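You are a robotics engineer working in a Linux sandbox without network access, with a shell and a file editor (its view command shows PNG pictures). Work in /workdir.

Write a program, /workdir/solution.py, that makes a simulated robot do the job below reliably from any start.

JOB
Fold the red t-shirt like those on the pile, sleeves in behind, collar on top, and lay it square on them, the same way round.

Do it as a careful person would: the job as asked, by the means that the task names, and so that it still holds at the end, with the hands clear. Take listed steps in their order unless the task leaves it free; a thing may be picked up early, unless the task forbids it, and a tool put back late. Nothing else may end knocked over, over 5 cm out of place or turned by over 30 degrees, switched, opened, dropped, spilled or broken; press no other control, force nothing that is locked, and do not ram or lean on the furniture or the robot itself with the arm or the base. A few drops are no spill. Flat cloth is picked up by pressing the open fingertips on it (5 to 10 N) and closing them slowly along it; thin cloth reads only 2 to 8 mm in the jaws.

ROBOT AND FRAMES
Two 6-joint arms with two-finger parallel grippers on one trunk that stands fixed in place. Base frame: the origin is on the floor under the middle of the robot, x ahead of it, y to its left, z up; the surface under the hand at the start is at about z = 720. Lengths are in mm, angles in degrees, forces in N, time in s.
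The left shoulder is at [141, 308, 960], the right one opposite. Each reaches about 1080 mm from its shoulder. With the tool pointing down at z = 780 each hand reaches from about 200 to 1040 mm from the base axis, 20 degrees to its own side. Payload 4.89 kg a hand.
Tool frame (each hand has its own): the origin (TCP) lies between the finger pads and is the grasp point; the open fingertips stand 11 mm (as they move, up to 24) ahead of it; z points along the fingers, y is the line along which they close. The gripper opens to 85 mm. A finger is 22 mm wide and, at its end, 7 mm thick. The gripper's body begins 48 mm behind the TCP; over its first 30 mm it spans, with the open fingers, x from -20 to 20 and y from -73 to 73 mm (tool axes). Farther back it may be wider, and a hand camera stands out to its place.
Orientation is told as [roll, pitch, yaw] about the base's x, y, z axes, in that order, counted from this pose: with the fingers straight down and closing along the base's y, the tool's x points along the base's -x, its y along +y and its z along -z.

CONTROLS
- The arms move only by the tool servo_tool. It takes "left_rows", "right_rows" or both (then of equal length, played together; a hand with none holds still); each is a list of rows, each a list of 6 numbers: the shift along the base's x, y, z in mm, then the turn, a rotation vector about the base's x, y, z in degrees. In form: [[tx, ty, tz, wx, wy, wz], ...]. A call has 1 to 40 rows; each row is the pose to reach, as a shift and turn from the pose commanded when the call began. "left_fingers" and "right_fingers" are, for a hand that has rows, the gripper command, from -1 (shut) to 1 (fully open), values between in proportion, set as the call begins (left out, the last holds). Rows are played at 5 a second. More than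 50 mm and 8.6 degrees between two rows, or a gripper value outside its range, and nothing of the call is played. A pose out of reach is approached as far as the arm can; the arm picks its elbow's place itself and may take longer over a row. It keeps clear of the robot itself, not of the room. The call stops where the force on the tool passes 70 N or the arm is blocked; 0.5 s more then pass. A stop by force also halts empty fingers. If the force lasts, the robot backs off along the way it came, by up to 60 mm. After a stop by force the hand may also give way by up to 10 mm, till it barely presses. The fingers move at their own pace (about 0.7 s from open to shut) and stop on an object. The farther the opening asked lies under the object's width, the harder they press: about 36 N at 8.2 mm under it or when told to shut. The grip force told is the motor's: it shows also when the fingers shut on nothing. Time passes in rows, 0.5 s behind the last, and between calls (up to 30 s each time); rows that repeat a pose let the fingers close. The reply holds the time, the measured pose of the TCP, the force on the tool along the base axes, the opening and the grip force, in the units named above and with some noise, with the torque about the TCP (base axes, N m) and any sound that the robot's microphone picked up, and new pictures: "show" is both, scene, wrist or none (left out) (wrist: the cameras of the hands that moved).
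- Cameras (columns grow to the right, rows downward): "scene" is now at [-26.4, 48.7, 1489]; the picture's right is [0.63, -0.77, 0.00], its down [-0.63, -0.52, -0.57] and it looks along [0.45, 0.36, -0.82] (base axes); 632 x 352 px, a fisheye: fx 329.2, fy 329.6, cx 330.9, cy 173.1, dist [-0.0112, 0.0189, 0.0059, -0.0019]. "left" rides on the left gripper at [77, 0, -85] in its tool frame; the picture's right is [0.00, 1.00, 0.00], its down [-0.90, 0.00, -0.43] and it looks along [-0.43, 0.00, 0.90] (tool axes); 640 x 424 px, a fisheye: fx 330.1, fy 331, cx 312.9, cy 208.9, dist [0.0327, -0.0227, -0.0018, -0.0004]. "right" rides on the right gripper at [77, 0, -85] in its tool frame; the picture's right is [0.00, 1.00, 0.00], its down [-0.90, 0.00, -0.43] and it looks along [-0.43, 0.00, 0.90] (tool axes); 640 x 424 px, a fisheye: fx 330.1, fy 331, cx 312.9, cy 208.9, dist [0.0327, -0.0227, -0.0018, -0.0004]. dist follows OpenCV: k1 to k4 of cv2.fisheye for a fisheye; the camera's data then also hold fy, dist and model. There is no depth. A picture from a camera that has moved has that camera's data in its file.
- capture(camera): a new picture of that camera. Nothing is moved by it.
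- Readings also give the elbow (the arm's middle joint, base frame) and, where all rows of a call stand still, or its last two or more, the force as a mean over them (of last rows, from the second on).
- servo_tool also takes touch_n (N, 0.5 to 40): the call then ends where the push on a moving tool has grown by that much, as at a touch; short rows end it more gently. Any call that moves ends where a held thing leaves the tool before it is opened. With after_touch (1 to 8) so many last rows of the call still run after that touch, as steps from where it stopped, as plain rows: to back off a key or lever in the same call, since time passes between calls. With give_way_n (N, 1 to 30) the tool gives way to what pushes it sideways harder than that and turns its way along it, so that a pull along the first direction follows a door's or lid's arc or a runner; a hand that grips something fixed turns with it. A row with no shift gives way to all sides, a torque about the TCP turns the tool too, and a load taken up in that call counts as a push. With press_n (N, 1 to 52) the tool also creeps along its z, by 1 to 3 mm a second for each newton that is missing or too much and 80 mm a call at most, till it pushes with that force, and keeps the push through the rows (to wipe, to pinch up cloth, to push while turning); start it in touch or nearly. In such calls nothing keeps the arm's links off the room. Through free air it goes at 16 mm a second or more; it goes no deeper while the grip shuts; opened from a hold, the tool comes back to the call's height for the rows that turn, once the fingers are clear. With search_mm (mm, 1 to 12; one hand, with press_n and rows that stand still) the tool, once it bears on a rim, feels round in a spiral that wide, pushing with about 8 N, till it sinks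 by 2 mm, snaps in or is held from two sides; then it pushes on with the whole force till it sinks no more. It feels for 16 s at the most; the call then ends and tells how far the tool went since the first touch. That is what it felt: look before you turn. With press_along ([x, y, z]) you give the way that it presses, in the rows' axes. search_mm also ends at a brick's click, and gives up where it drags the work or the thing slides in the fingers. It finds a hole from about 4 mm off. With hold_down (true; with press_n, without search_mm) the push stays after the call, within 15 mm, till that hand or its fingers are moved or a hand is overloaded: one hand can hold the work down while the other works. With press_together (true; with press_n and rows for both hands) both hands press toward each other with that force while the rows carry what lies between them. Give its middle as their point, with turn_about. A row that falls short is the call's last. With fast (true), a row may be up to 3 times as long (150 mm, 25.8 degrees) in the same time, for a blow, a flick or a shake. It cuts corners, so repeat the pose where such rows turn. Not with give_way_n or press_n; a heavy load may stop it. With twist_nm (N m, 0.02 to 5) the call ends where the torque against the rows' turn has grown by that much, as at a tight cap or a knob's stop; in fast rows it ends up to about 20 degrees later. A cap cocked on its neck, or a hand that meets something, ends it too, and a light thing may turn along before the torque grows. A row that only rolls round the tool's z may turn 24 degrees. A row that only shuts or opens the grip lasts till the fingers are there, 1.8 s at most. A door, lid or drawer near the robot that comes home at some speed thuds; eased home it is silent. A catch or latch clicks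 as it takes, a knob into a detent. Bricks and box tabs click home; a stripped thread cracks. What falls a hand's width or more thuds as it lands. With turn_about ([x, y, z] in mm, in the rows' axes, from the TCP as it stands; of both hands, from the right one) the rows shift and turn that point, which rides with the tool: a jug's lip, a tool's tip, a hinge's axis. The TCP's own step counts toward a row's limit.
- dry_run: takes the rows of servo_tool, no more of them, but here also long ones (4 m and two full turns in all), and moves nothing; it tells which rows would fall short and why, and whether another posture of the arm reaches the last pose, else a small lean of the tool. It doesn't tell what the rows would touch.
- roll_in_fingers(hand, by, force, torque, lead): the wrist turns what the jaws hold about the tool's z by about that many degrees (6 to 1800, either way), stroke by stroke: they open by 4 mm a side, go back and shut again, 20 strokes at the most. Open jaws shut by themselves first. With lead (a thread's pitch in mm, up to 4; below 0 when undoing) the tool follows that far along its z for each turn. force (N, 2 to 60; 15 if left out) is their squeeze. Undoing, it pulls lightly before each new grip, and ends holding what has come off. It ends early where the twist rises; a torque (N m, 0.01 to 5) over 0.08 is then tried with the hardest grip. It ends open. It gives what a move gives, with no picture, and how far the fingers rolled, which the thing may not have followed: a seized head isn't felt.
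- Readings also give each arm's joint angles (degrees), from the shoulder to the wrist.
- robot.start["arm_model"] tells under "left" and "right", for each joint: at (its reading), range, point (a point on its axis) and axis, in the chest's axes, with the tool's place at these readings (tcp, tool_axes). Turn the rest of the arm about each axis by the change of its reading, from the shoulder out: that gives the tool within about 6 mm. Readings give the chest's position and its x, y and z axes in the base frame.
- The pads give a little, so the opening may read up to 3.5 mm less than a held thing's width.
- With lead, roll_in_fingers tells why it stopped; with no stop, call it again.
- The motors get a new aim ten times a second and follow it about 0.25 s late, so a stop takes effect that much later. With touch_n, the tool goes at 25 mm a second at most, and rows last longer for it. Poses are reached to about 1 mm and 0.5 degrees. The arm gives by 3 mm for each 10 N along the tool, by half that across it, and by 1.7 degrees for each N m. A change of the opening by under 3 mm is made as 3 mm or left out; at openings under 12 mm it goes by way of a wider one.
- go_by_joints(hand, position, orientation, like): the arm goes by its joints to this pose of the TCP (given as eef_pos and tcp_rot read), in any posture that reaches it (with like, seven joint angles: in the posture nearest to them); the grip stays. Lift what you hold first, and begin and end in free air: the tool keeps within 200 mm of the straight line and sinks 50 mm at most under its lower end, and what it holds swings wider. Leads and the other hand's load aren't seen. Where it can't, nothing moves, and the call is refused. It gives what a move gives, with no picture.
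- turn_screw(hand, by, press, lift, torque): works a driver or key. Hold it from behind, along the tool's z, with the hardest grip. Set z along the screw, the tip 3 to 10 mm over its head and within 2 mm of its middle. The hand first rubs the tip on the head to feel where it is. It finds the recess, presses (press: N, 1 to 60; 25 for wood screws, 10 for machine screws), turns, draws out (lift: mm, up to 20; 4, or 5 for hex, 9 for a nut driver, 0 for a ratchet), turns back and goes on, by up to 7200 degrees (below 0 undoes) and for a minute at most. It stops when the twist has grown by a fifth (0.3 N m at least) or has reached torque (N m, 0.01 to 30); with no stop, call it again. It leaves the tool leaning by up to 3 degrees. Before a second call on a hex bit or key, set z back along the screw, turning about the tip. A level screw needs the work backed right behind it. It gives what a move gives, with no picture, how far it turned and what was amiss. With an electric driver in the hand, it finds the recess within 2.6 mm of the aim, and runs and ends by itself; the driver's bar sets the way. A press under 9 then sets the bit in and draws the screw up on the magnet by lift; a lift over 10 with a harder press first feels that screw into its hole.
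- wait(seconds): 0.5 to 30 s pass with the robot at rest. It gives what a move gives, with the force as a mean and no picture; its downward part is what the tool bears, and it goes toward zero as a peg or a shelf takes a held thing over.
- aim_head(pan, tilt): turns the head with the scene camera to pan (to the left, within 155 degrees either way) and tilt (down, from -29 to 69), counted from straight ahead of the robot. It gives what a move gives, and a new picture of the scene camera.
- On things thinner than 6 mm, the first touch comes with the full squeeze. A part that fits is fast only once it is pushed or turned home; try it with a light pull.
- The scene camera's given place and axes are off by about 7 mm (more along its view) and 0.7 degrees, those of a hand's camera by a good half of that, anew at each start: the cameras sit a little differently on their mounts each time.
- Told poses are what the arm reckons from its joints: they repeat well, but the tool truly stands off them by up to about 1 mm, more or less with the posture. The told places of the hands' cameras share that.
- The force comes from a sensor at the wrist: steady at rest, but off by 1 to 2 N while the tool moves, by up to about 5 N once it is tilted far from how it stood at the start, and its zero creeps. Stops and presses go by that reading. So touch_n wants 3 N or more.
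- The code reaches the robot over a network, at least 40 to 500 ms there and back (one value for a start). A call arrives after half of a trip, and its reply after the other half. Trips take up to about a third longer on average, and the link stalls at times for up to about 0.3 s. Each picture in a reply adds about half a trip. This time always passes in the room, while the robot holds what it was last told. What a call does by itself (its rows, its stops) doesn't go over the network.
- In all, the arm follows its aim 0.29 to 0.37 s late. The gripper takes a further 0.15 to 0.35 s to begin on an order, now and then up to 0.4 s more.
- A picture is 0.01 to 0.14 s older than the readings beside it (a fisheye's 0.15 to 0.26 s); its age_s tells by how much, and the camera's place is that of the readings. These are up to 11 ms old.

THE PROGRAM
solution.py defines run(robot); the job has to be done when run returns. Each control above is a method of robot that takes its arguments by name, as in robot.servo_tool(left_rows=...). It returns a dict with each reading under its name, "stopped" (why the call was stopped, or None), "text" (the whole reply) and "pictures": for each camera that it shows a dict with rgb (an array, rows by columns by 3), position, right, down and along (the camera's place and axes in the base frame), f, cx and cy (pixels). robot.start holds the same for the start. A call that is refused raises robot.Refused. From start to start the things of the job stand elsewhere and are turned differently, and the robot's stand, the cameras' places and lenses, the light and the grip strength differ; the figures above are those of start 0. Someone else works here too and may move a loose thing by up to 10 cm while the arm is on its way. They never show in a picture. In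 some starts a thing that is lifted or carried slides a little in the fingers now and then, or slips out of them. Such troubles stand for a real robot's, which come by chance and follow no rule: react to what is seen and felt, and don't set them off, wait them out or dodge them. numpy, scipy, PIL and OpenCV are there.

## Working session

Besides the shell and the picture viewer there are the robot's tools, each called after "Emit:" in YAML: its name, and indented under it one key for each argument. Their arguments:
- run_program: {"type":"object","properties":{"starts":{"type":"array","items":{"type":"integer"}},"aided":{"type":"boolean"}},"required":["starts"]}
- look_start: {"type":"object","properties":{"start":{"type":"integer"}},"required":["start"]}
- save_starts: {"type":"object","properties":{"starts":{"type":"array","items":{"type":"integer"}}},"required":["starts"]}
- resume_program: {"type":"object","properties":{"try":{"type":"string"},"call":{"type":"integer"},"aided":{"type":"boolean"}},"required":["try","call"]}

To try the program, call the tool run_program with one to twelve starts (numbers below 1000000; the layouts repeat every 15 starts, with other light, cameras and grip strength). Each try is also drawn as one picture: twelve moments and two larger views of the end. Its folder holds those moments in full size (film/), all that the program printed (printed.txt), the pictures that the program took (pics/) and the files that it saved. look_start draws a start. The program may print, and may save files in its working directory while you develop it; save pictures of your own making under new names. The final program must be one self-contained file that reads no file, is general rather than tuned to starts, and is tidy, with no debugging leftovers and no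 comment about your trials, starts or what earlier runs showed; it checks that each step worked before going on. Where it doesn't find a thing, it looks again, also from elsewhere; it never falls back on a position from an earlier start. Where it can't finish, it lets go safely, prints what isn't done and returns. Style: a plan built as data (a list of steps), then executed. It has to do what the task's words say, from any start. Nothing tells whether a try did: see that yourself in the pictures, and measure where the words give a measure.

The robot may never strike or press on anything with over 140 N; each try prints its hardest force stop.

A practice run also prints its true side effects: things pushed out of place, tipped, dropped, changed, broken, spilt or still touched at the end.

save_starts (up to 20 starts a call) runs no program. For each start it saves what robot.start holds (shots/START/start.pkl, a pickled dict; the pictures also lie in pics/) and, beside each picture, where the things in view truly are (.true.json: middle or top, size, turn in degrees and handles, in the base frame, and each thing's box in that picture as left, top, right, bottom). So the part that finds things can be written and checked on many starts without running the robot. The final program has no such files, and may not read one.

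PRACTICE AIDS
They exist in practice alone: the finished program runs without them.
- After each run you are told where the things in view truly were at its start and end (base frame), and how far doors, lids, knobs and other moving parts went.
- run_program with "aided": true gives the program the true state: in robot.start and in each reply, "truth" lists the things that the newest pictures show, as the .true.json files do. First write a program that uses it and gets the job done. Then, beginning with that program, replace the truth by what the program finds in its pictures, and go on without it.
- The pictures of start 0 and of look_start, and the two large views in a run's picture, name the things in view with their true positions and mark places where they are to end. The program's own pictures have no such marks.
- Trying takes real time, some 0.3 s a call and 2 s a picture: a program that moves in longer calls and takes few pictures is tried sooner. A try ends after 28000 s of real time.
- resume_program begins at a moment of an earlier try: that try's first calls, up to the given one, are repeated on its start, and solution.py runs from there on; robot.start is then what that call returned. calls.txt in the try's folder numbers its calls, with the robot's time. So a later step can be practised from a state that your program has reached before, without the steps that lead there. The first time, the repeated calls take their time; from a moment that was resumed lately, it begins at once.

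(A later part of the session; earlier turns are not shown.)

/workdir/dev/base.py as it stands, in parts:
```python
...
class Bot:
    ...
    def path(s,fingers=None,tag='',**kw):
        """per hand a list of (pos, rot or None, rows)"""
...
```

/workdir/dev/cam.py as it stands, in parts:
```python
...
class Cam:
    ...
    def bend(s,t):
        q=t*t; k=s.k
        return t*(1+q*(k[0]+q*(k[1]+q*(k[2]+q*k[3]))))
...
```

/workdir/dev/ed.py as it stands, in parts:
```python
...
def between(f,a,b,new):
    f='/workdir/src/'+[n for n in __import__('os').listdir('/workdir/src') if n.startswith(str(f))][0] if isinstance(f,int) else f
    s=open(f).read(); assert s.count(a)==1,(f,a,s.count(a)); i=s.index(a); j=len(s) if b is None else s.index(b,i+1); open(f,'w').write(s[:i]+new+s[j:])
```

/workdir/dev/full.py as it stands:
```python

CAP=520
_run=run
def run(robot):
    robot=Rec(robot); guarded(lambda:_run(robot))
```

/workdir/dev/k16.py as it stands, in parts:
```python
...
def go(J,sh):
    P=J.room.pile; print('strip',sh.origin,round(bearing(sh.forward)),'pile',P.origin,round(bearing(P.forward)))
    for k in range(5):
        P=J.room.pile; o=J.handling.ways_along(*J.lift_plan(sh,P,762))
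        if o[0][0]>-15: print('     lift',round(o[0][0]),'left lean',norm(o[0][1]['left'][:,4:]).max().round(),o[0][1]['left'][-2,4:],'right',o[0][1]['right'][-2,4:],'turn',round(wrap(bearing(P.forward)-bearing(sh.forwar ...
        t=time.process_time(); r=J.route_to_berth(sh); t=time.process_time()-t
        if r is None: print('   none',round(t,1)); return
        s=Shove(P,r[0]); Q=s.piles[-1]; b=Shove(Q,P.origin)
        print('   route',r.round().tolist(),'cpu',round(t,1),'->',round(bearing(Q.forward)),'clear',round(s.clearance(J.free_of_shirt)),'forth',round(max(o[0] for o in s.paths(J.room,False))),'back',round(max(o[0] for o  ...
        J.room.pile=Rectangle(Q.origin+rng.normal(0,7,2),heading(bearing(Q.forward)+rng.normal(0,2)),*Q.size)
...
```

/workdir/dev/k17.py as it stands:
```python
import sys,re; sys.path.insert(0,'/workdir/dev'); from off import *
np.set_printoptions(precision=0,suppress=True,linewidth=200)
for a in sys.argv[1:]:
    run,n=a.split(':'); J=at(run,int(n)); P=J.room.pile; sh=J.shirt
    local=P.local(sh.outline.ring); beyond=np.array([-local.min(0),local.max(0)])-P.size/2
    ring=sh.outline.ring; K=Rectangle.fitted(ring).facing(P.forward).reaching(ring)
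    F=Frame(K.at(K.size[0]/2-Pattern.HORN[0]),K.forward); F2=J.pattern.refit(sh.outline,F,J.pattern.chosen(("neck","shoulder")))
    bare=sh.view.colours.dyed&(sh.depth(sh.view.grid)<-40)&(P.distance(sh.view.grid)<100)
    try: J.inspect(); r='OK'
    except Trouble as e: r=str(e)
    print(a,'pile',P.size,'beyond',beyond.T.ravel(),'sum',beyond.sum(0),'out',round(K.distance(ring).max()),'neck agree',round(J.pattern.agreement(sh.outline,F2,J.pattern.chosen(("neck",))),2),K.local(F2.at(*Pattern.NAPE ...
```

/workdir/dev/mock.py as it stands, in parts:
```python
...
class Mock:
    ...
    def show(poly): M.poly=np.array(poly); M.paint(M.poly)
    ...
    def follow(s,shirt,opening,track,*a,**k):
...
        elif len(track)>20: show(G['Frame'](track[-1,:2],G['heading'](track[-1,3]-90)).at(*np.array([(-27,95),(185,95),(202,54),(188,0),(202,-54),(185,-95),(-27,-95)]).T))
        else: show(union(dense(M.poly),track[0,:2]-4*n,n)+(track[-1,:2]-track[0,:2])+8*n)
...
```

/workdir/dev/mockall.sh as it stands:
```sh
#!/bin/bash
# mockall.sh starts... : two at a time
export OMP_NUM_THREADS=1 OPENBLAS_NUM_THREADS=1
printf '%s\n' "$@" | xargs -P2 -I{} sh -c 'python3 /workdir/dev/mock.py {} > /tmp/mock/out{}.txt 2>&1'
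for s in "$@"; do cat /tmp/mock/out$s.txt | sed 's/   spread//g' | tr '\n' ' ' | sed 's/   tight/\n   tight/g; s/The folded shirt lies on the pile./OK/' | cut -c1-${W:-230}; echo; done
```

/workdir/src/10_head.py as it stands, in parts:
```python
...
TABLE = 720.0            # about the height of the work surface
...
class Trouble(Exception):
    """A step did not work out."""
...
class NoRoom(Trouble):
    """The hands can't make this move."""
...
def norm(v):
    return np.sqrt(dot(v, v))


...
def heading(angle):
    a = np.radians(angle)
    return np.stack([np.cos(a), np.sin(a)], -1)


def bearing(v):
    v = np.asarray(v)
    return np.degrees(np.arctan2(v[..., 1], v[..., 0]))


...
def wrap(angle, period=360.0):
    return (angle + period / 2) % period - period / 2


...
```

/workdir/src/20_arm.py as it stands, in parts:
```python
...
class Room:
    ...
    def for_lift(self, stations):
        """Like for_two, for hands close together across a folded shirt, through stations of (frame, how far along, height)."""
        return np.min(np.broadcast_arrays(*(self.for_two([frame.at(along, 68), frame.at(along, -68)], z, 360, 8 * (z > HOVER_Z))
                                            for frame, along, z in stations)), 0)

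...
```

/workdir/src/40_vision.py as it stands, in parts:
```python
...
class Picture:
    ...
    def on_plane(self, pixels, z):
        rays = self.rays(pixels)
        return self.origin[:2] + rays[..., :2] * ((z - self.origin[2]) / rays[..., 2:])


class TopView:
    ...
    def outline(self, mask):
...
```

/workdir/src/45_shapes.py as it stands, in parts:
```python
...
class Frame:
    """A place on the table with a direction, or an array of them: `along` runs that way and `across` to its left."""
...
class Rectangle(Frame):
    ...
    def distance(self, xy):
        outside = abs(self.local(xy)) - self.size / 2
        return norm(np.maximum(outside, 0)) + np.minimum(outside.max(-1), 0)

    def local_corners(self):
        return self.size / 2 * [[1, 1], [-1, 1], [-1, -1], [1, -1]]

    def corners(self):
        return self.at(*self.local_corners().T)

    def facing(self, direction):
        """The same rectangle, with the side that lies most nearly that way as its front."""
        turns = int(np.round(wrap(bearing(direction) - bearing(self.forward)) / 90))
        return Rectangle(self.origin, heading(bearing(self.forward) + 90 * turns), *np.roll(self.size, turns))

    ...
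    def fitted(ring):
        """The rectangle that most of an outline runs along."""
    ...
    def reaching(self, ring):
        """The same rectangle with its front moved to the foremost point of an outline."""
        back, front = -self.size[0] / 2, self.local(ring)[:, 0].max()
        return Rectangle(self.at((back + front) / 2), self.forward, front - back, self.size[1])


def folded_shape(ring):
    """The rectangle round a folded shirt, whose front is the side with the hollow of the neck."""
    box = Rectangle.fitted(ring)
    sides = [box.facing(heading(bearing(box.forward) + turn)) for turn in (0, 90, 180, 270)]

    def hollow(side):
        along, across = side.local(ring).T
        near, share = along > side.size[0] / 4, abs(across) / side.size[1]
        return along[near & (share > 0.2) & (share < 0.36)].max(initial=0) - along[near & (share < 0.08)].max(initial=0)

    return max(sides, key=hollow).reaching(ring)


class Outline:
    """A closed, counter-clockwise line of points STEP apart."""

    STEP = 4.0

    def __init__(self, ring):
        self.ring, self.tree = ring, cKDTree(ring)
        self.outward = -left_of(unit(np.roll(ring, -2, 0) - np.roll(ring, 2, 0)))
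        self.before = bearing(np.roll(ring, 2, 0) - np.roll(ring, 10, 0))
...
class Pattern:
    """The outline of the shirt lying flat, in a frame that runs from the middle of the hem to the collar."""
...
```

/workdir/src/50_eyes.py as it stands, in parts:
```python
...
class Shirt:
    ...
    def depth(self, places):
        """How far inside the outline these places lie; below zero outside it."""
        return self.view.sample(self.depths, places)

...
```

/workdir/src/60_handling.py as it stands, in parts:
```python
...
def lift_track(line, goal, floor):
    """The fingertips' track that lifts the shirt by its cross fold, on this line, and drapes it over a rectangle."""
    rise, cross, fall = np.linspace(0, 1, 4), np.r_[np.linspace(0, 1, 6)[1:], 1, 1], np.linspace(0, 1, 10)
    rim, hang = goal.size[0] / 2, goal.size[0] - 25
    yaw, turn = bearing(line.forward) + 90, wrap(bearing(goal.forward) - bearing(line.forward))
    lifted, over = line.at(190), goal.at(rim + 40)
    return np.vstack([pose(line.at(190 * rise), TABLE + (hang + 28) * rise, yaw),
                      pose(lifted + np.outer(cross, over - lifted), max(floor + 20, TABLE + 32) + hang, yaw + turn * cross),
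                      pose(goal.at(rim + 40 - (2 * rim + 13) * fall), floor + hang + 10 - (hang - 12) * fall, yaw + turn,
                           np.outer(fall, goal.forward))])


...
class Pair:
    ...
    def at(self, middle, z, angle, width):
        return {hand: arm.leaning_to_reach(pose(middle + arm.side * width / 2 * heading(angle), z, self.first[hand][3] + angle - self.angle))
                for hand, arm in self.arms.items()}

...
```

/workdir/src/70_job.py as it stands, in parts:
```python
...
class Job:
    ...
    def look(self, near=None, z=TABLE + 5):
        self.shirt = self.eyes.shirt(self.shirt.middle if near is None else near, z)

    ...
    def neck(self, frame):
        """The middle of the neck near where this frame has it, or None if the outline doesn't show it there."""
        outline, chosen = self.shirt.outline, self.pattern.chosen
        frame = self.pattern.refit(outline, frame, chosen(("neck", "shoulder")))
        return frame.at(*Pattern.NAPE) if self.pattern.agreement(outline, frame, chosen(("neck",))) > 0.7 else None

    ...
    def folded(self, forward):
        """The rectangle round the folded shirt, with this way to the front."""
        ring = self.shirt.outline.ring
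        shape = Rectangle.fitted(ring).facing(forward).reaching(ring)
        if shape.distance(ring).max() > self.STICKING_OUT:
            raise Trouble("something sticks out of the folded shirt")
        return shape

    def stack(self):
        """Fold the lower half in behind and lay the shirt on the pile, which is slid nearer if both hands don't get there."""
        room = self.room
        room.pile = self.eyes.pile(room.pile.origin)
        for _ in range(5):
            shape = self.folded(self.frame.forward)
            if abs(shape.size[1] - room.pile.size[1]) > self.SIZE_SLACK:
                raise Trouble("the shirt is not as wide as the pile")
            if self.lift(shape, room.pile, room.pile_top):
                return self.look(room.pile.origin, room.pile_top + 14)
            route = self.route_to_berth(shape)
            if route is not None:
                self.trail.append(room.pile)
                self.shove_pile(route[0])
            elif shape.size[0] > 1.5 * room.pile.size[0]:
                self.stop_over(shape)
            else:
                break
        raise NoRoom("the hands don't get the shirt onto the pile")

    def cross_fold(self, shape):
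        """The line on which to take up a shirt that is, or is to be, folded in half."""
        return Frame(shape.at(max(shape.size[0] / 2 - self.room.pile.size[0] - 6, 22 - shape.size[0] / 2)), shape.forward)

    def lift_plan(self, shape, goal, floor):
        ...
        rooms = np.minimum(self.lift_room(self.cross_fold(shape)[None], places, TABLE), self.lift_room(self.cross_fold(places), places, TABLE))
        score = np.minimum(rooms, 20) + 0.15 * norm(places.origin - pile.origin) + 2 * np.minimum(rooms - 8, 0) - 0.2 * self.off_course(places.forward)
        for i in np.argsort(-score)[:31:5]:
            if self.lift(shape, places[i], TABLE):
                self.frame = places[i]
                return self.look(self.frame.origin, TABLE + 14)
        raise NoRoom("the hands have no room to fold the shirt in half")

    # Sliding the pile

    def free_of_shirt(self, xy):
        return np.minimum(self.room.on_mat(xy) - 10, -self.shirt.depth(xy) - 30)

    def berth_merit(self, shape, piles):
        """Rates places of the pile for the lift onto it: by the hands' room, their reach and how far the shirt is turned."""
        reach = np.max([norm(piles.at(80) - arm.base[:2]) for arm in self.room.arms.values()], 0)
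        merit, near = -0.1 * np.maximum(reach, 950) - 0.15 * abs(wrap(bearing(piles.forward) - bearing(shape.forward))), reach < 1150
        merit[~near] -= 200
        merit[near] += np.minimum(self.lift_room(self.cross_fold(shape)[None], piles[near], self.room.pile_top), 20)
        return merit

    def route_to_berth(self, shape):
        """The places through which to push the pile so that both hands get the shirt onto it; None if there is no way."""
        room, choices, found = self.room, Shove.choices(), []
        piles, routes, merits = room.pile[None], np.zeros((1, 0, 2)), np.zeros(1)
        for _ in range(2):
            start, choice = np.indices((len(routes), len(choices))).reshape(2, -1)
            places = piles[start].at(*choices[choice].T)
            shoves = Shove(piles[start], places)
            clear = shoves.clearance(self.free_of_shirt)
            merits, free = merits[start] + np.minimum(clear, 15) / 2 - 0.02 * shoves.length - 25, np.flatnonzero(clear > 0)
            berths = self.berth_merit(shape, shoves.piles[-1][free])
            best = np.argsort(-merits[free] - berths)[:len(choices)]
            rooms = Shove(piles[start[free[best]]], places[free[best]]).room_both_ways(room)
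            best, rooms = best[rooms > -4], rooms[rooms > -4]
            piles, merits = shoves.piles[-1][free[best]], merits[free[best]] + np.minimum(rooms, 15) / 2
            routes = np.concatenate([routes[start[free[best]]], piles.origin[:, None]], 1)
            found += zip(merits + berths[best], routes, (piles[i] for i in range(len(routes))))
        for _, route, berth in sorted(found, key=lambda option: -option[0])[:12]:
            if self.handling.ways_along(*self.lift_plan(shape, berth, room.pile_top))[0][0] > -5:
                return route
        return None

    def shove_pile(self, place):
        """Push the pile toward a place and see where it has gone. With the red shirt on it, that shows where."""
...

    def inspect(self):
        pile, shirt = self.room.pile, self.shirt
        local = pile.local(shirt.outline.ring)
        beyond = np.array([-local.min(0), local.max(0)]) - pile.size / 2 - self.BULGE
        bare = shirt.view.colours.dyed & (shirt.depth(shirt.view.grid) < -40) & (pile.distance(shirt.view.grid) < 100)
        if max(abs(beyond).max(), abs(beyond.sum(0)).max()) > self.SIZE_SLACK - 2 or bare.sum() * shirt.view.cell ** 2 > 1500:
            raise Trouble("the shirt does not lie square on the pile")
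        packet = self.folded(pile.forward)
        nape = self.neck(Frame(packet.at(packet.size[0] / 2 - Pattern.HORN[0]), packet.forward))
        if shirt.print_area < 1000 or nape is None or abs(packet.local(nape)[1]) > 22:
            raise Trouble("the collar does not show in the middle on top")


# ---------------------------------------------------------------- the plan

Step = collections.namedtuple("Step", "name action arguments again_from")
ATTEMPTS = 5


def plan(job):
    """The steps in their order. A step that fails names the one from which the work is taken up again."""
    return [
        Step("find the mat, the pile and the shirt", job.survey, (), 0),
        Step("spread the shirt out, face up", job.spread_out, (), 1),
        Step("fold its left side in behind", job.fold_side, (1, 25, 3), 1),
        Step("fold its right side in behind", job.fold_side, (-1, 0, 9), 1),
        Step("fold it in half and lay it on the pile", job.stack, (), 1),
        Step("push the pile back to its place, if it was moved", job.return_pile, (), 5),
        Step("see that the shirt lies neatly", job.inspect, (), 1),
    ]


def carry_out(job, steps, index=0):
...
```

```bash
cd /workdir && export OMP_NUM_THREADS=1 && cat > /tmp/e3.py <<'EOF'
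import sys; sys.path.insert(0,'/workdir/dev'); from ed import *
between(70,'''    def inspect(self):''','''# ---------------------------------------------------------------- the plan''','''    def inspect(self):
        self.check_cover()
        pile, shirt = self.room.pile, self.shirt
        packet, local = self.folded(pile.forward), pile.local(shirt.outline.ring)
        beyond = np.array([-local.min(0), local.max(0)]) - pile.size / 2 - self.BULGE
        offs = np.vstack([beyond, beyond.sum(0), pile.local(packet.corners()) - pile.local_corners()])
        if abs(offs).max() > self.SIZE_SLACK - 2:
            raise Trouble("the shirt does not lie square on the pile")
        nape = self.neck(Frame(packet.at(packet.size[0] / 2 - Pattern.HORN[0]), packet.forward))
        if shirt.print_area < 1000 or nape is None or abs(packet.local(nape)[1]) > 22:
            raise Trouble("the collar does not show in the middle on top")

    def check_cover(self):
        shirt, view = self.shirt, self.shirt.view
        bare = view.colours.dyed & (shirt.depth(view.grid) < -40) & (self.room.pile.distance(view.grid) < 100)
        if bare.sum() * view.cell ** 2 > 1500:
            raise Trouble("the shirt does not cover the pile")


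''')
sub(70,'''        Step("push the pile back to its place, if it was moved", job.return_pile, (), 5),
        Step("see that the shirt lies neatly", job.inspect, (), 1),
''','''        Step("see that the shirt lies neatly", job.inspect, (), 1),
        Step("push the pile back to its place, if it was moved", job.return_pile, (), 6),
        Step("see that the shirt still covers the pile", job.check_cover, (), 1),
''')
between(70,'''    def stack(self):''','''    # Sliding the pile''','''    def stack(self):
        """Lift the shirt by its cross fold and drape it over the pile, which is slid nearer if both hands don't get there."""
        room, shape = self.room, self.folded(self.frame.forward)
        room.pile = self.eyes.pile(room.pile.origin)
        if abs(shape.size[1] - room.pile.size[1]) > self.SIZE_SLACK:
            raise Trouble("the shirt is not as wide as the pile")
        for _ in range(5):
            with contextlib.suppress(NoRoom):
                self.handling.follow(self.shirt, 56, *self.lift_plan(shape, room.pile))
                return self.look(room.pile.origin, room.pile_top + 14)
            place = self.route_to_berth(shape)[0]
            self.trail.append(room.pile)
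            self.shove_pile(place)
        raise NoRoom("the hands don't get the shirt onto the pile")

    def cross_fold(self, shape):
        """The line on which the lower half of the shirt is folded in behind. A little length goes into the bend."""
        return Frame(shape.at(shape.size[0] / 2 - self.room.pile.size[0] - 6), shape.forward)

    def lift_plan(self, shape, pile):
        """The track for lifting the shirt onto the pile, and how far apart the hands hold its cross fold."""
        return lift_track(self.cross_fold(shape), pile, self.room.pile_top), max(shape.size[1] - 48, 128)

''')
between(70,'''    def berth_merit''','''    def route_to_berth''','''    def berth_merit(self, shape, piles):
        """Rates places of the pile for the lift onto it: by the hands' reach and room, and by how far the shirt is turned."""
        room, line, length = self.room, self.cross_fold(shape)[None], piles.size[0]
        reach = np.max([norm(piles.at(80) - arm.base[:2]) for arm in room.arms.values()], 0)
        merit = -0.1 * np.maximum(reach, 950) - 0.15 * abs(wrap(bearing(piles.forward) - bearing(shape.forward)))
        near, high = piles[reach < 1150], room.pile_top + length + 20
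        rooms = np.full(len(merit), -200.0)
        rooms[reach < 1150] = room.for_lift([(line, 0, TABLE + 24), (line, 190, high), (near, length / 2 + 40, high),
                                             (near, -length / 2 - 10, room.pile_top + 100)]).max(0)
        return merit + np.minimum(rooms, 20)

''')
sub(70,'''gets the shirt onto it; None if there is no way."""'''.replace('gets','get'),'''get the shirt onto it."""''')
sub(70,'''self.lift_plan(shape, berth, room.pile_top))[0][0] > -5:
                return route
        return None
''','''self.lift_plan(shape, berth))[0][0] > -5:
                return route
        raise NoRoom("the pile can't be brought within reach of both hands")
''')
sub(60,'''    """The fingertips' track that lifts the shirt by its cross fold, on this line, and drapes it over a rectangle."""''','''    """The fingertips' track that lifts the shirt by its cross fold, on this line, and drapes it over the pile."""''')
sub(60,"max(floor + 20, TABLE + 32) + hang","floor + 20 + hang")
EOF
python3 /tmp/e3.py
sed -i 's/J.lift_plan(sh,P,762)/J.lift_plan(sh,P)/; s/t=time.process_time(); r=J.route_to_berth(sh); t=time.process_time()-t/t=time.process_time(); r=rt(J,sh); t=time.process_time()-t/; s/^def go/def rt(J,sh):\n    try: return J.route_to_berth(sh)\n    except NoRoom: return None\ndef go/' dev/k16.py
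python3 dev/k17.py 022_start16:242 022_start18:120 022_start25:129 022_start27:120 022_start28:124 022_start19:146 022_start20:134 | cut -c1-40,100-;  python3 dev/k16.py 17:107 23:109 11,345,-158,-23 11,380,-200,-23 11,400,-220,-10 11,330,-220,-30 11,320,-140,-10 11,360,-250,-23; cat dev/mock.py
```

```text
022_start16:242 pile [226. 187.] beyond   9.] bare 0 OK
022_start18:120 pile [227. 188.] beyond  -6.] bare 0 OK
022_start25:129 pile [224. 185.] beyond 7.] bare 0 OK
022_start27:120 pile [226. 186.] beyond  2.] bare 0 OK
022_start28:124 pile [228. 187.] beyond   9.] bare 0 OK
022_start19:146 pile [227. 187.] beyond [82. -6.] bare 0 the shirt does not lie square on the pile
022_start20:134 pile [228. 190.] beyond 5. -10.] bare 0 OK
strip [ 599. -126.] 1 pile [ 382. -682.] -55
   route [[572.0, -377.0]] cpu 1.2 -> -9 clear 14 forth 66 back 130
     lift 12 left lean 36.0 [28. -4.] right [28. -4.] turn -8
strip [ 586. -136.] -16 pile [ 216. -755.] -55
   route [[522.0, -384.0]] cpu 1.2 -> -24 clear 19 forth 55 back 93
     lift 8 left lean 40.0 [ 26. -11.] right [ 14. -11.] turn -7
strip [ 530. -264.] -23 pile [ 173. -756.] -21
   route [[245.0, -791.0], [432.0, -484.0]] cpu 1.1 -> -31 clear 37 forth -1 back 31
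   route [[405.0, -549.0], [442.0, -478.0]] cpu 1.2 -> -33 clear 53 forth 73 back 81
   route [[437.0, -484.0]] cpu 1.3 -> -27 clear 13 forth 82 back 120
     lift 13 left lean 52.0 [-4. -7.] right [0. 8.] turn -7
strip [ 565. -306.] -23 pile [ 173. -756.] -21
   route [[245.0, -791.0], [411.0, -518.0]] cpu 2.2 -> -31 clear 37 forth -1 back 31
   route [[310.0, -698.0], [437.0, -494.0]] cpu 2.2 -> -40 clear 41 forth 73 back 72
   route [[423.0, -524.0]] cpu 2.4 -> -27 clear 30 forth 82 back 94
     lift -4 left lean 64.0 [ 1. -4.] right [0. 0.] turn -3
strip [ 604. -281.] -10 pile [ 173. -756.] -21
   route [[245.0, -791.0], [411.0, -518.0]] cpu 2.1 -> -31 clear 37 forth -1 back 31
   route [[329.0, -699.0], [459.0, -498.0]] cpu 2.2 -> -48 clear 44 forth 73 back 80
   route [[451.0, -500.0]] cpu 2.2 -> -17 clear 11 forth 94 back 101
     lift -2 left lean 52.0 [0. 0.] right [0. 0.] turn -7
strip [ 501. -348.] -30 pile [ 173. -756.] -21
   none 19.9
strip [ 524. -201.] -10 pile [ 173. -756.] -21
   route [[249.0, -781.0], [415.0, -462.0]] cpu 1.1 -> -16 clear 37 forth 2 back 58
   route [[415.0, -458.0]] cpu 1.3 -> -38 clear 11 forth 27 back 14
     lift 7 left lean 48.0 [0. 0.] right [-8.  1.] turn -27
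strip [ 545. -356.] -23 pile [ 173. -756.] -21
   none 19.7
"""kinematic stand-in for the robot: catches crashes and bad rows; the cloth never moves"""
import pickle,json,sys,os,numpy as np,cv2
from scipy.spatial.transform import Rotation as Rot
sys.path.insert(0,'/workdir/dev'); from cam import Cam
class Refused(Exception): pass
class Mock:
    Refused=Refused
    def __init__(s,i,G):
        i%=15
        s.G=G; s.start=pickle.load(open(f'/workdir/shots/{i}/start.pkl','rb')); th={}
        for c in ('scene','left','right'):
            for t in json.load(open(f'/workdir/shots/{i}/pics/000_{c}.true.json'))['things']: th[t['name']]=t
        if len(th)<2: th['t']={'name':'folded teal t-shirt','centre':{8:[218,-753,751],11:[173,-756,751]}[i%15],'yaw':{8:-145,11:-111}[i%15]}
        s.start['truth']=s.truth=list(th.values()); s.t=0; s.st=dict(s.start); s.arm={h:G['Arm'](s.start['arm_model'][h],np.array([0,0,960.])) for h in ('left','right')}
        s.P={h:np.array(s.start[h+'_eef_pos']) for h in s.arm}; s.R={h:Rot.from_euler('xyz',s.start[h+'_tcp_rot'],degrees=True) for h in s.arm}
        s.P0,s.R0=dict(s.P),dict(s.R); s.start0=dict(s.start); s.yaw={h:0. for h in s.arm}; s.w={h:85. for h in s.arm}; s.worst=99
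        s.room=G['Room'](s.arm)
        m=np.array(s.truth[0]['centre'][:2]); rot=i in(2,8,11)
        s.ang=-44.5 if rot else 0; s.mc={0:(637,245),1:(588,-4),2:(482,-350),3:(592,-8),4:(592,-10),5:(682,194),6:(594,90),7:(641,41),8:(380,-393),9:(645,-9),10:(632,42),11:(406,-496),12:(685,94),13:(588,41),14:(570,-20)}[i%15]
        s.paint(None)
    def paint(s,poly):
        im=np.full((1400,1400,3),170,np.uint8); px=lambda q:((np.array(q)+[900,1400])/2)[...,::-1].astype(np.int32)
        def rect(c,a,l,w):
            f=s.G['heading'](a); g=s.G['left_of'](f); return np.array([c+f*l/2*x+g*w/2*y for x,y in((1,1),(1,-1),(-1,-1),(-1,1))])
        cv2.fillPoly(im,[px(rect(np.array(s.mc),s.ang,800,1200))],(80,120,165)); t=s.truth[1]
        cv2.fillPoly(im,[px(s.G['Frame'](t['centre'][:2],s.G['heading'](t['yaw']+90)).at(*(1.06*np.array([(-108,88),(92,88),(108,52),(93,0),(108,-52),(92,-88),(-108,-88)])).T))],(70,180,180))
        cv2.fillPoly(im,[px(np.array(s.truth[0]['corners'])[:,:2] if poly is None else poly)],(200,70,60)); s.im=im
        if poly is not None and getattr(s,'face',0): cv2.circle(im,tuple(px(np.mean(poly,0)).tolist()),18,(240,235,230),-1)
    def pic(s,c):
        p=dict(s.start['pictures'][c])
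        if c!='scene':
            D=s.R[c]*s.R0[c].inv(); p['position']=s.P[c]+D.apply(p['position']-s.P0[c])
            for k in('right','down','along'): p[k]=D.apply(p[k])
        C=Cam(p); h,w=C.rgb.shape[:2]; uv=np.stack(np.meshgrid(np.arange(w),np.arange(h)),-1); q=C.on_plane(uv,722)
        p['rgb']=cv2.remap(s.im,((q[...,1]+1400)/2).astype('f'),((q[...,0]+900)/2).astype('f'),1); return p
    def capture(s,camera): return {'pictures':{camera:s.pic(camera)},'truth':s.truth,'stopped':None,'text':''}
    def reply(s,show=None,stop=None):
        r=dict(s.start); r['t']=round(s.t,1); r['pictures']={}; r['stopped']=stop; r['text']=''
        for h in s.arm:
            r[h+'_eef_pos']=s.P[h].round(1).tolist(); r[h+'_tcp_rot']=s.R[h].as_euler('xyz',degrees=True).tolist(); r[h+'_gripper_width']=s.w[h]
            r[h+'_joint angles']=[0]*6+[s.arm[h].side*s.yaw[h]]; r['truth']=s.truth
            if show in('wrist','both'): r['pictures'][h]=s.pic(h)
        if show in('scene','both'): r['pictures']['scene']=s.pic('scene')
        return r
    def aim_head(s,**k): return s.reply('scene')
    def wait(s,seconds): s.t+=seconds; return s.reply()
    def dry_run(s,**k):
        P={h:np.array([s.G['pose_from_reading'](s.P[h]+q[:3],(Rot.from_rotvec(q[3:],degrees=True)*s.R[h]).as_euler('xyz',degrees=True),s.yaw[h]) for q in np.array(k[h+'_rows'])]) for h in s.arm if h+'_rows' in k}
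        assert all(len(p)<=40 for p in P.values()); r=s.room.for_hands(P).min(); return {'text':f'{r:.0f} '+('would fall short' if r<-15 else 'ok')+str({h:np.linalg.norm(p[:,4:],axis=1).max().round() for h,p in P.items()})}
    def servo_tool(s,show=None,fast=False,**k):
        json.dumps(k); poses={}; n=0; stop=None
        for h in s.arm:
            if h+'_fingers' in k:
                assert h+'_rows' in k and abs(k[h+'_fingers'])<=1; s.w[h]=max(4.,(k[h+'_fingers']+1)*42.5)
            rows=np.array(k.get(h+'_rows',[[0]*6]),float); assert 1<=len(rows)<=40; n=max(n,len(rows))
            a=np.vstack([np.zeros(6),rows]); R=Rot.from_rotvec(a[:,3:],degrees=True)
            if np.linalg.norm(np.diff(a[:,:3],axis=0),axis=1).max()>50*(1+2*fast) or np.degrees((R[1:]*R[:-1].inv()).magnitude().max())>8.6*(1+2*fast): raise Refused('step')
            ps=[]
            for q,r in zip(rows,R[1:]):
                p=s.G['pose_from_reading'](s.P[h]+q[:3],(r*s.R[h]).as_euler('xyz',degrees=True),s.yaw[h]); s.yaw[h]=p[3]; ps.append(p)
            s.P[h]=s.P[h]+rows[-1,:3]; s.R[h]=R[-1]*s.R[h]; poses[h]=np.array(ps)
        for h in poses:
            if 'touch_n' in k and np.linalg.norm(s.P[h][:2]-s.truth[1]['centre'][:2])<110: s.P[h][2]=max(s.P[h][2],787)
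        if 'touch_n' in k: stop='stopped in row 1 (x hand): the force on the tool changed by as much as was asked'
        r=s.room.for_hands(poses).min()
        if r<-12:
            i=np.argmin(s.room.for_hands(poses)); B=[s.arm[h].balls(poses[h][min(i,len(poses[h])-1)]) for h in s.arm]; g=np.linalg.norm(B[0][0][:,None]-B[1][0][None],axis=-1)-s.G['Arm'].RADII[:,None]-s.G['Arm'].RADII
            print('   tight',round(r),round(s.t),s.G['REC'].tag,'row',i,n,'gap',round(g.min()),np.array(np.unravel_index(g.argmin(),g.shape)),[(round(b[1]),round(s.room._round_arm(b[0]))) for b in B],[p[min(i,len(p)-1)].round().astype(int).tolist() for p in poses.values()])
        s.t+=n/5+.8; return s.reply(show,stop)

def hook(G,M):
    """ideal cloth: repaint the shirt after each handling step"""
    H,Pn,Frame=G['Handling'],G['Pattern'],G['Frame']; half=np.array([Pn.HEM,Pn.ARMPIT,Pn.CUFF,Pn.TIP,Pn.HORN,Pn.NAPE]); flat=np.vstack([half,half[-2::-1]*(1,-1)])
    def show(poly): M.poly=np.array(poly); M.paint(M.poly)
    def refl(P,a,n): d=(P-a)@n; return P-2*np.maximum(d,0)[:,None]*n
    def dense(P): return G['resampled'](np.vstack([P,P[:1]]),5.)
    def union(P,a,n):
        im=np.zeros((3000,3000),'u1'); d=(P-a)@n
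        for Q in (P-np.maximum(d,0)[:,None]*n, P-(d+np.maximum(d,0))[:,None]*n): cv2.fillPoly(im,[(Q+1500).astype('i')],1)
        im=cv2.morphologyEx(im,cv2.MORPH_OPEN,np.ones((5,5),'u1'))
        return max(cv2.findContours(im,cv2.RETR_EXTERNAL,cv2.CHAIN_APPROX_NONE)[0],key=len)[::4,0]-1500.
    M.show=show; M.flat=flat
    f0=H.lay_out
    def lay_out(s,*a,**k):
        fr=f0(s,*a,**k); M.head=-fr.forward; M.par=M.which*np.sign(M.head[1]); M.which=1; print('   out',fr.origin.round(),G['bearing'](-fr.forward).round(),end=';'); M.face=0; show(fr.at(*np.array([(-15,0),(300,110),(470,0),(330,-110)]).T)); return fr
    H.lay_out=lay_out; f1=H.spread; f9=H.let_go
    def let_go(s,*a):
        if len(s.taken)==2: s.took=[s.taken[h][:2] for h in ('left','right')]; M.held=[s.hands.at[h][:2] for h in ('left','right')]
        return f9(s,*a)
    H.let_go=let_go
    def spread(s,shirt,grips,span,drop,*a,**k):
        fr=f1(s,shirt,grips,span,drop,*a,**k); print('   spread',span,fr.origin.round(),G['bearing'](fr.forward).round(),end=';')
        if span>=460: M.face=int(fr.forward[0]*M.par>0); M.sg=np.sign(G['left_of'](fr.forward)[1]*M.head[1])
        else: M.face^=int((shirt.points.mean(0)-(grips[0][0]+grips[1][0])/2)@G['left_of'](grips[0][0]-grips[1][0])*(fr.forward@G['left_of'](M.held[0]-M.held[1]))*np.sign((s.took[0]-s.took[1])@(grips[0][0]-grips[1][0]))<0)
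        if span<330: show(fr.at(*(flat-(19,0)).T))
        elif span<460: show(fr.at(*np.array([(-15,235),(50,235),(60,160),(320,160),(320,-160),(60,-160),(50,-235),(-15,-235)]).T))
        else:
            sg=M.sg; a,b=Pn.HEM*(1.,sg),Pn.TIP*(1,-sg); u=G['unit'](b-a); n=G['left_of'](u); n*=-np.sign(n@(Pn.NAPE-a)); Q=union(dense(flat),a,n)-(a+b)/2
            show(fr.at(-Q@n,sg*Q@u))
        return fr
    H.spread=spread; f4=H.follow
    def follow(s,shirt,opening,track,*a,**k):
        f4(s,shirt,opening,track,*a,**k); n=-G['heading'](track[0,3]-90)
        if track[-1,2]>760: M.face=1; c=s.room.pile.corners(); M.show(c.mean(0)+(c-c.mean(0))*1.04+8*G['unit'](c.mean(0)))
        elif len(track)>20: show(G['Frame'](track[-1,:2],G['heading'](track[-1,3]-90)).at(*np.array([(-27,95),(185,95),(202,54),(188,0),(202,-54),(185,-95),(-27,-95)]).T))
        else: show(union(dense(M.poly),track[0,:2]-4*n,n)+(track[-1,:2]-track[0,:2])+8*n)
    H.follow=follow; f5=H.push
    def push(s,shove,loaded):
        f5(s,shove,loaded); a,b=shove.piles[0],shove.piles[-1]; t=M.truth[1]; t['centre']=[*b.at(*a.local(np.array(t['centre'][:2]))),751]; t['yaw']+=G['bearing'](b.forward)-G['bearing'](a.forward)
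        print('   push',loaded,b.origin.round(),round(G['bearing'](b.forward)),end=';'); show(b.at(*a.local(M.poly).T) if loaded else M.poly)
    H.push=push
if __name__=='__main__':
    os.makedirs(f'/tmp/mock/{os.getpid()}',exist_ok=True); os.chdir(f'/tmp/mock/{os.getpid()}')
    for a in sys.argv[1:]:
        i=int(a.split(':')[0]); G={}; exec(compile(open('/workdir/solution.py').read(),'/workdir/solution.py','exec'),G); print('start',a); M=Mock(i,G); M.which=1-2*(i//15%2); hook(G,M)
        if ':' in a:
            c=G['CTX'][int(a.split(':')[1])]; M.P['left']=np.array(c['at'],float); M.P['right']=np.array(c.get('right',[500,-400,1200.]),float); M.face=1
            f=c.get('frame'); M.show((G['Frame'](f[:2],G['heading'](f[2])) if f else G['Frame'](np.array(c['near'])-(180,0),(1,0))).at(*np.clip(M.flat,[-9,-92],[999,92]).T))
        t0=__import__('time').process_time(); G['run'](M); L=open('log.txt').read(); print('stops',L.count('>> stop_over'),*__import__('re').findall(r'haul merit (\S+)',L),'cpu',round(__import__('time').process_time()-t0)); os.system(f'cp log.txt ../log{i}.txt 2>/dev/null')
```

```bash
cd /workdir && export OMP_NUM_THREADS=1 && python3 dev/build.py dev/full.py && time W=700 dev/mockall.sh 11 26 8 23 2 17 0 5
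```

```text
start 11    out [445. -98.] 105.0; 470 [ 365. -358.] 15.0; 440 [ 305. -398.] 7.0; 290 [ 345. -158.] -22.0;   push False [ 283. -796.] -21;   push False [ 423. -420.] -21;   push True [ 280. -794.] -21;   push True [ 171. -753.] -15;OK t 227.0 stops 0 cpu 21 

start 26    out [445. -98.] 105.0; 470 [ 365. -358.] 15.0; 440 [ 305. -398.] 7.0; 290 [ 345. -158.] -22.0;   out [445. -98.] 90.0; 470 [ 365. -338.] 7.0; 440 [ 305. -398.] 7.0; 290 [ 345. -158.] -22.0;   push False [ 283. -796.] -21;   push False [ 423. -420.] -21;   push True [ 280. -794.] -21;   push True [ 171. -753.] -15;OK t 317.2 stops 0 cpu 31 

start 8    out [419.   5.] 90.0; 470 [ 339. -315.] 7.0; 440 [ 339. -335.] 15.0; 290 [339. -55.] -22.0;   push False [ 520. -379.] -24;   push True [ 215. -749.] -55;OK t 207.0 stops 0 cpu 18 

start 23    out [419.   5.] 90.0; 470 [ 339. -315.] 7.0; 440 [ 339. -335.] 15.0; 290 [339. -55.] -22.0;   out [419.   5.] 90.0; 470 [ 339. -315.] 7.0; 440 [ 339. -335.] 15.0; 290 [339. -55.] -22.0;   push False [ 520. -379.] -24;   push True [ 215. -749.] -55;OK t 296.6 stops 0 cpu 30 

start 2    out [521.  48.] 105.0; 470 [ 681. -212.] -173.0; 440 [ 401. -212.] 7.0; 290 [ 361. -152.] 7.0;   push False [ 567. -374.] -9;   push True [ 377. -680.] -55;OK t 201.2 stops 0 cpu 17 

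start 17    out [521.  48.] 105.0; 470 [ 681. -212.] -173.0; 440 [ 401. -212.] 7.0;
   tight -18 109 hold_by_hem row 3 4 gap -8 [ 1 14] [(32, 398), (174, 398)] [[200, -252, 1220, 90, 0, 0], [441, -493, 1220, 0, 0, 0]]  290 [681. -12.] -135.0;   out [561.  88.] 105.0; 470 [721. -32.] -135.0; 440 [ 401. -212.] 7.0; 290 [ 361. -152.] 7.0;   push False [ 567. -374.] -9;   push True [ 377. -680.] -55;OK t 288.0 stops 0 cpu 29 

start 0    out [597. 605.] 90.0; 470 [757. 305.] 180.0; 440 [817. 285.] 158.0; 290 [357. 305.] -7.0;Could not see that the shirt lies neatly: the shirt does not lie square on the pile.    out [477. 325.] 90.0;   out [517. 525.] 75.0; 470 [717. 125.] 150.0; 440 [757. 285.] 180.0; 290 [377. 305.] -7.0;Could not see that the shirt lies neatly: the shirt does not lie square on the pile.    out [477. 325.] 90.0;   out [477. 445.] 90.0; 470 [717. 125.] 150.0; 440 [737. 305.] 180.0; 290 [357. 305.] 0.0;
   tight -12 525 fold_side row 8 9 gap -2 [14  7] [(176, 319), (17, 113)] [[729, 454, 846, -1, -12, 0], [349, 454, 845, -1, -8, 11]] late t 531.8 stops 0 cpu 49 

start 5    out [483. 556.] 105.0; 470 [803. 216.] 180.0; 440 [823. 196.] 165.0; 290 [403. 216.] 0.0;
   tight -14 133 fold_side row 8 9 gap -4 [14  7] [(189, 312), (45, 110)] [[770, 365, 846, -1, 0, 0], [392, 369, 846, -1, 0, 0]] Could not see that the shirt lies neatly: the shirt does not lie square on the pile.    out [483. 316.] 90.0;   out [563. 516.] 75.0; 470 [843. 256.] 165.0; 440 [483. 356.] -30.0; 290 [403. 216.] -0.0;
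   tight -14 316 fold_side row 8 9 gap -4 [14  7] [(189, 312), (45, 110)] [[770, 365, 846, -1, 0, 0], [392, 369, 846, -1, 0, 0]] Could not see that the shirt lies neatly: the shirt does not lie square on the pile.    out [483. 316.] 90.0;   out [483. 436.] 90.0; 470 [783. 236.] 180.0; 440 [403. 196.] 0.0; 290 [403. 216.] -0.0;
   tight -14 496 fold_side row 8 9 gap -4 [14  7] [(189, 312), (45, 110)] [[770, 365, 846, -1, 0, 0], [392, 369, 846, -1, 0, 0]] late t 524.0 stops 0 cpu 46 

real	2m22.209s
user	4m2.209s
sys	0m3.196s
```

```bash
cd /workdir && export OMP_NUM_THREADS=1 && cat > /tmp/e4.py <<'EOF'
import sys; sys.path.insert(0,'/workdir/dev'); from ed import *
sub(70,'''        nape = self.neck(Frame(packet.at(packet.size[0] / 2 - Pattern.HORN[0]), packet.forward))
        if shirt.print_area < 1000 or nape is None or abs(packet.local(nape)[1]) > 22:
''','''        nape = self.neck(Frame(packet.at(packet.size[0] / 2 - Pattern.HORN[0]), packet.forward))
        if shirt.print_area < 1000 or hollow(packet, shirt.outline.ring) < 4 or nape is None or abs(packet.local(nape)[1]) > 22:
''')
between(45,'def folded_shape(ring):','class Outline:','''def hollow(shape, ring):
    """How deep an outline dips in the middle of a rectangle's front, as it does at the neck."""
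    along, across = shape.local(ring).T
    near, share = along > shape.size[0] / 4, abs(across) / shape.size[1]
    return along[near & (share > 0.2) & (share < 0.36)].max(initial=0) - along[near & (share < 0.08)].max(initial=0)


def folded_shape(ring):
    """The rectangle round a folded shirt, whose front is the side with the neck."""
    box = Rectangle.fitted(ring)
    sides = [box.facing(heading(bearing(box.forward) + turn)) for turn in (0, 90, 180, 270)]
    return max(sides, key=lambda side: hollow(side, ring)).reaching(ring)


''')
sub('/workdir/dev/mock.py',"q=C.on_plane(uv,722)","q=C.on_plane(uv,getattr(s,'zp',722))")
sub('/workdir/dev/mock.py',"M.face=1; c=s.room.pile.corners(); M.show(c.mean(0)+(c-c.mean(0))*1.04+8*G['unit'](c.mean(0)))","M.face=1; M.zp=776; t=M.truth[1]; M.show(s.room.pile.at(*np.array([(-114,98),(97,98),(114,54),(100,0),(114,-54),(97,-98),(-114,-98)]).T))")
sub('/workdir/dev/mock.py',"fr=f0(s,*a,**k);","fr=f0(s,*a,**k); M.zp=722;")
EOF
python3 /tmp/e4.py; sed -i "s/'bare',bare.sum()\*4,r)/'hollow',round(hollow(K,ring)),r)/" dev/k17.py; python3 dev/k17.py 022_start16:242 022_start18:120 022_start25:129 022_start27:120 022_start28:124 022_start15:166 022_start23:133 024_start17:33| cut -c1-20,100-; sed -i 's/CAP=520/CAP=560/' dev/full.py; python3 dev/build.py dev/full.py && time W=500 dev/mockall.sh 0 5 11 4 6 7 9 14 1 3
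```

```text
022_start16:242 pile  9.] hollow 9 OK
022_start18:120 pile -6.] hollow 11 OK
022_start25:129 pile7.] hollow 11 OK
022_start27:120 pile 2.] hollow 13 OK
022_start28:124 pile  9.] hollow 10 OK
022_start15:166 pile  2.] hollow 12 something sticks out of the folded shirt
022_start23:133 pile  4.] hollow 9 something sticks out of the folded shirt
024_start17:33 pile 94.  8.] hollow 10 the shirt does not lie square on the pile
start 0    out [597. 605.] 90.0; 470 [757. 305.] 180.0; 440 [817. 285.] 158.0; 290 [357. 305.] -7.0;OK t 187.8 stops 0 cpu 19 

start 5    out [483. 556.] 105.0; 470 [803. 216.] 180.0; 440 [823. 196.] 165.0; 290 [403. 216.] 0.0;
   tight -14 133 fold_side row 8 9 gap -4 [14  7] [(189, 312), (45, 110)] [[770, 365, 846, -1, 0, 0], [392, 369, 846, -1, 0, 0]] OK t 186.8 stops 0 cpu 15 

start 11    out [445. -98.] 105.0; 470 [ 365. -358.] 15.0; 440 [ 305. -398.] 7.0; 290 [ 345. -158.] -22.0;   push False [ 283. -796.] -21;   push False [ 423. -420.] -21;   push True [ 280. -794.] -21;   push True [ 171. -753.] -19;OK t 227.0 stops 0 cpu 21 

start 4    out [433. 310.] 135.0; 470 [793. 110.] 180.0; 440 [373. 150.] -7.0; 290 [353.  90.] 7.0;OK t 179.6 stops 0 cpu 16 

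start 6    out [435. 410.] 90.0; 470 [795. 210.] 180.0; 440 [355. 310.] -7.0; 290 [335. 310.] -15.0;OK t 190.4 stops 0 cpu 18 

start 7    out [440. 360.] 120.0; 470 [840. 140.] 180.0; 440 [380. 280.] -7.0; 290 [360. 180.] -15.0;OK t 181.6 stops 0 cpu 17 

start 9    out [724. 269.] 45.0; 470 [664. -11.] 128.0; 440 [364. 189.] -7.0; 290 [384. 209.] -8.0;OK t 189.8 stops 0 cpu 16 

start 14    out [410. 259.] 90.0; 470 [810.  99.] 180.0; 440 [390. 159.] -7.0; 290 [350.  59.] 23.0;OK t 180.4 stops 0 cpu 16 

start 1    out [429. 316.] 120.0; 470 [849.  96.] 180.0; 440 [369. 156.] -7.0; 290 [349. 136.] -8.0;OK t 184.0 stops 0 cpu 16 

start 3    out [433. 312.] 135.0; 470 [793.  92.] 172.0; 440 [373. 152.] -7.0; 290 [353. 152.] -8.0;OK t 184.8 stops 0 cpu 16 

real	1m34.484s
user	2m50.447s
sys	0m3.432s
```

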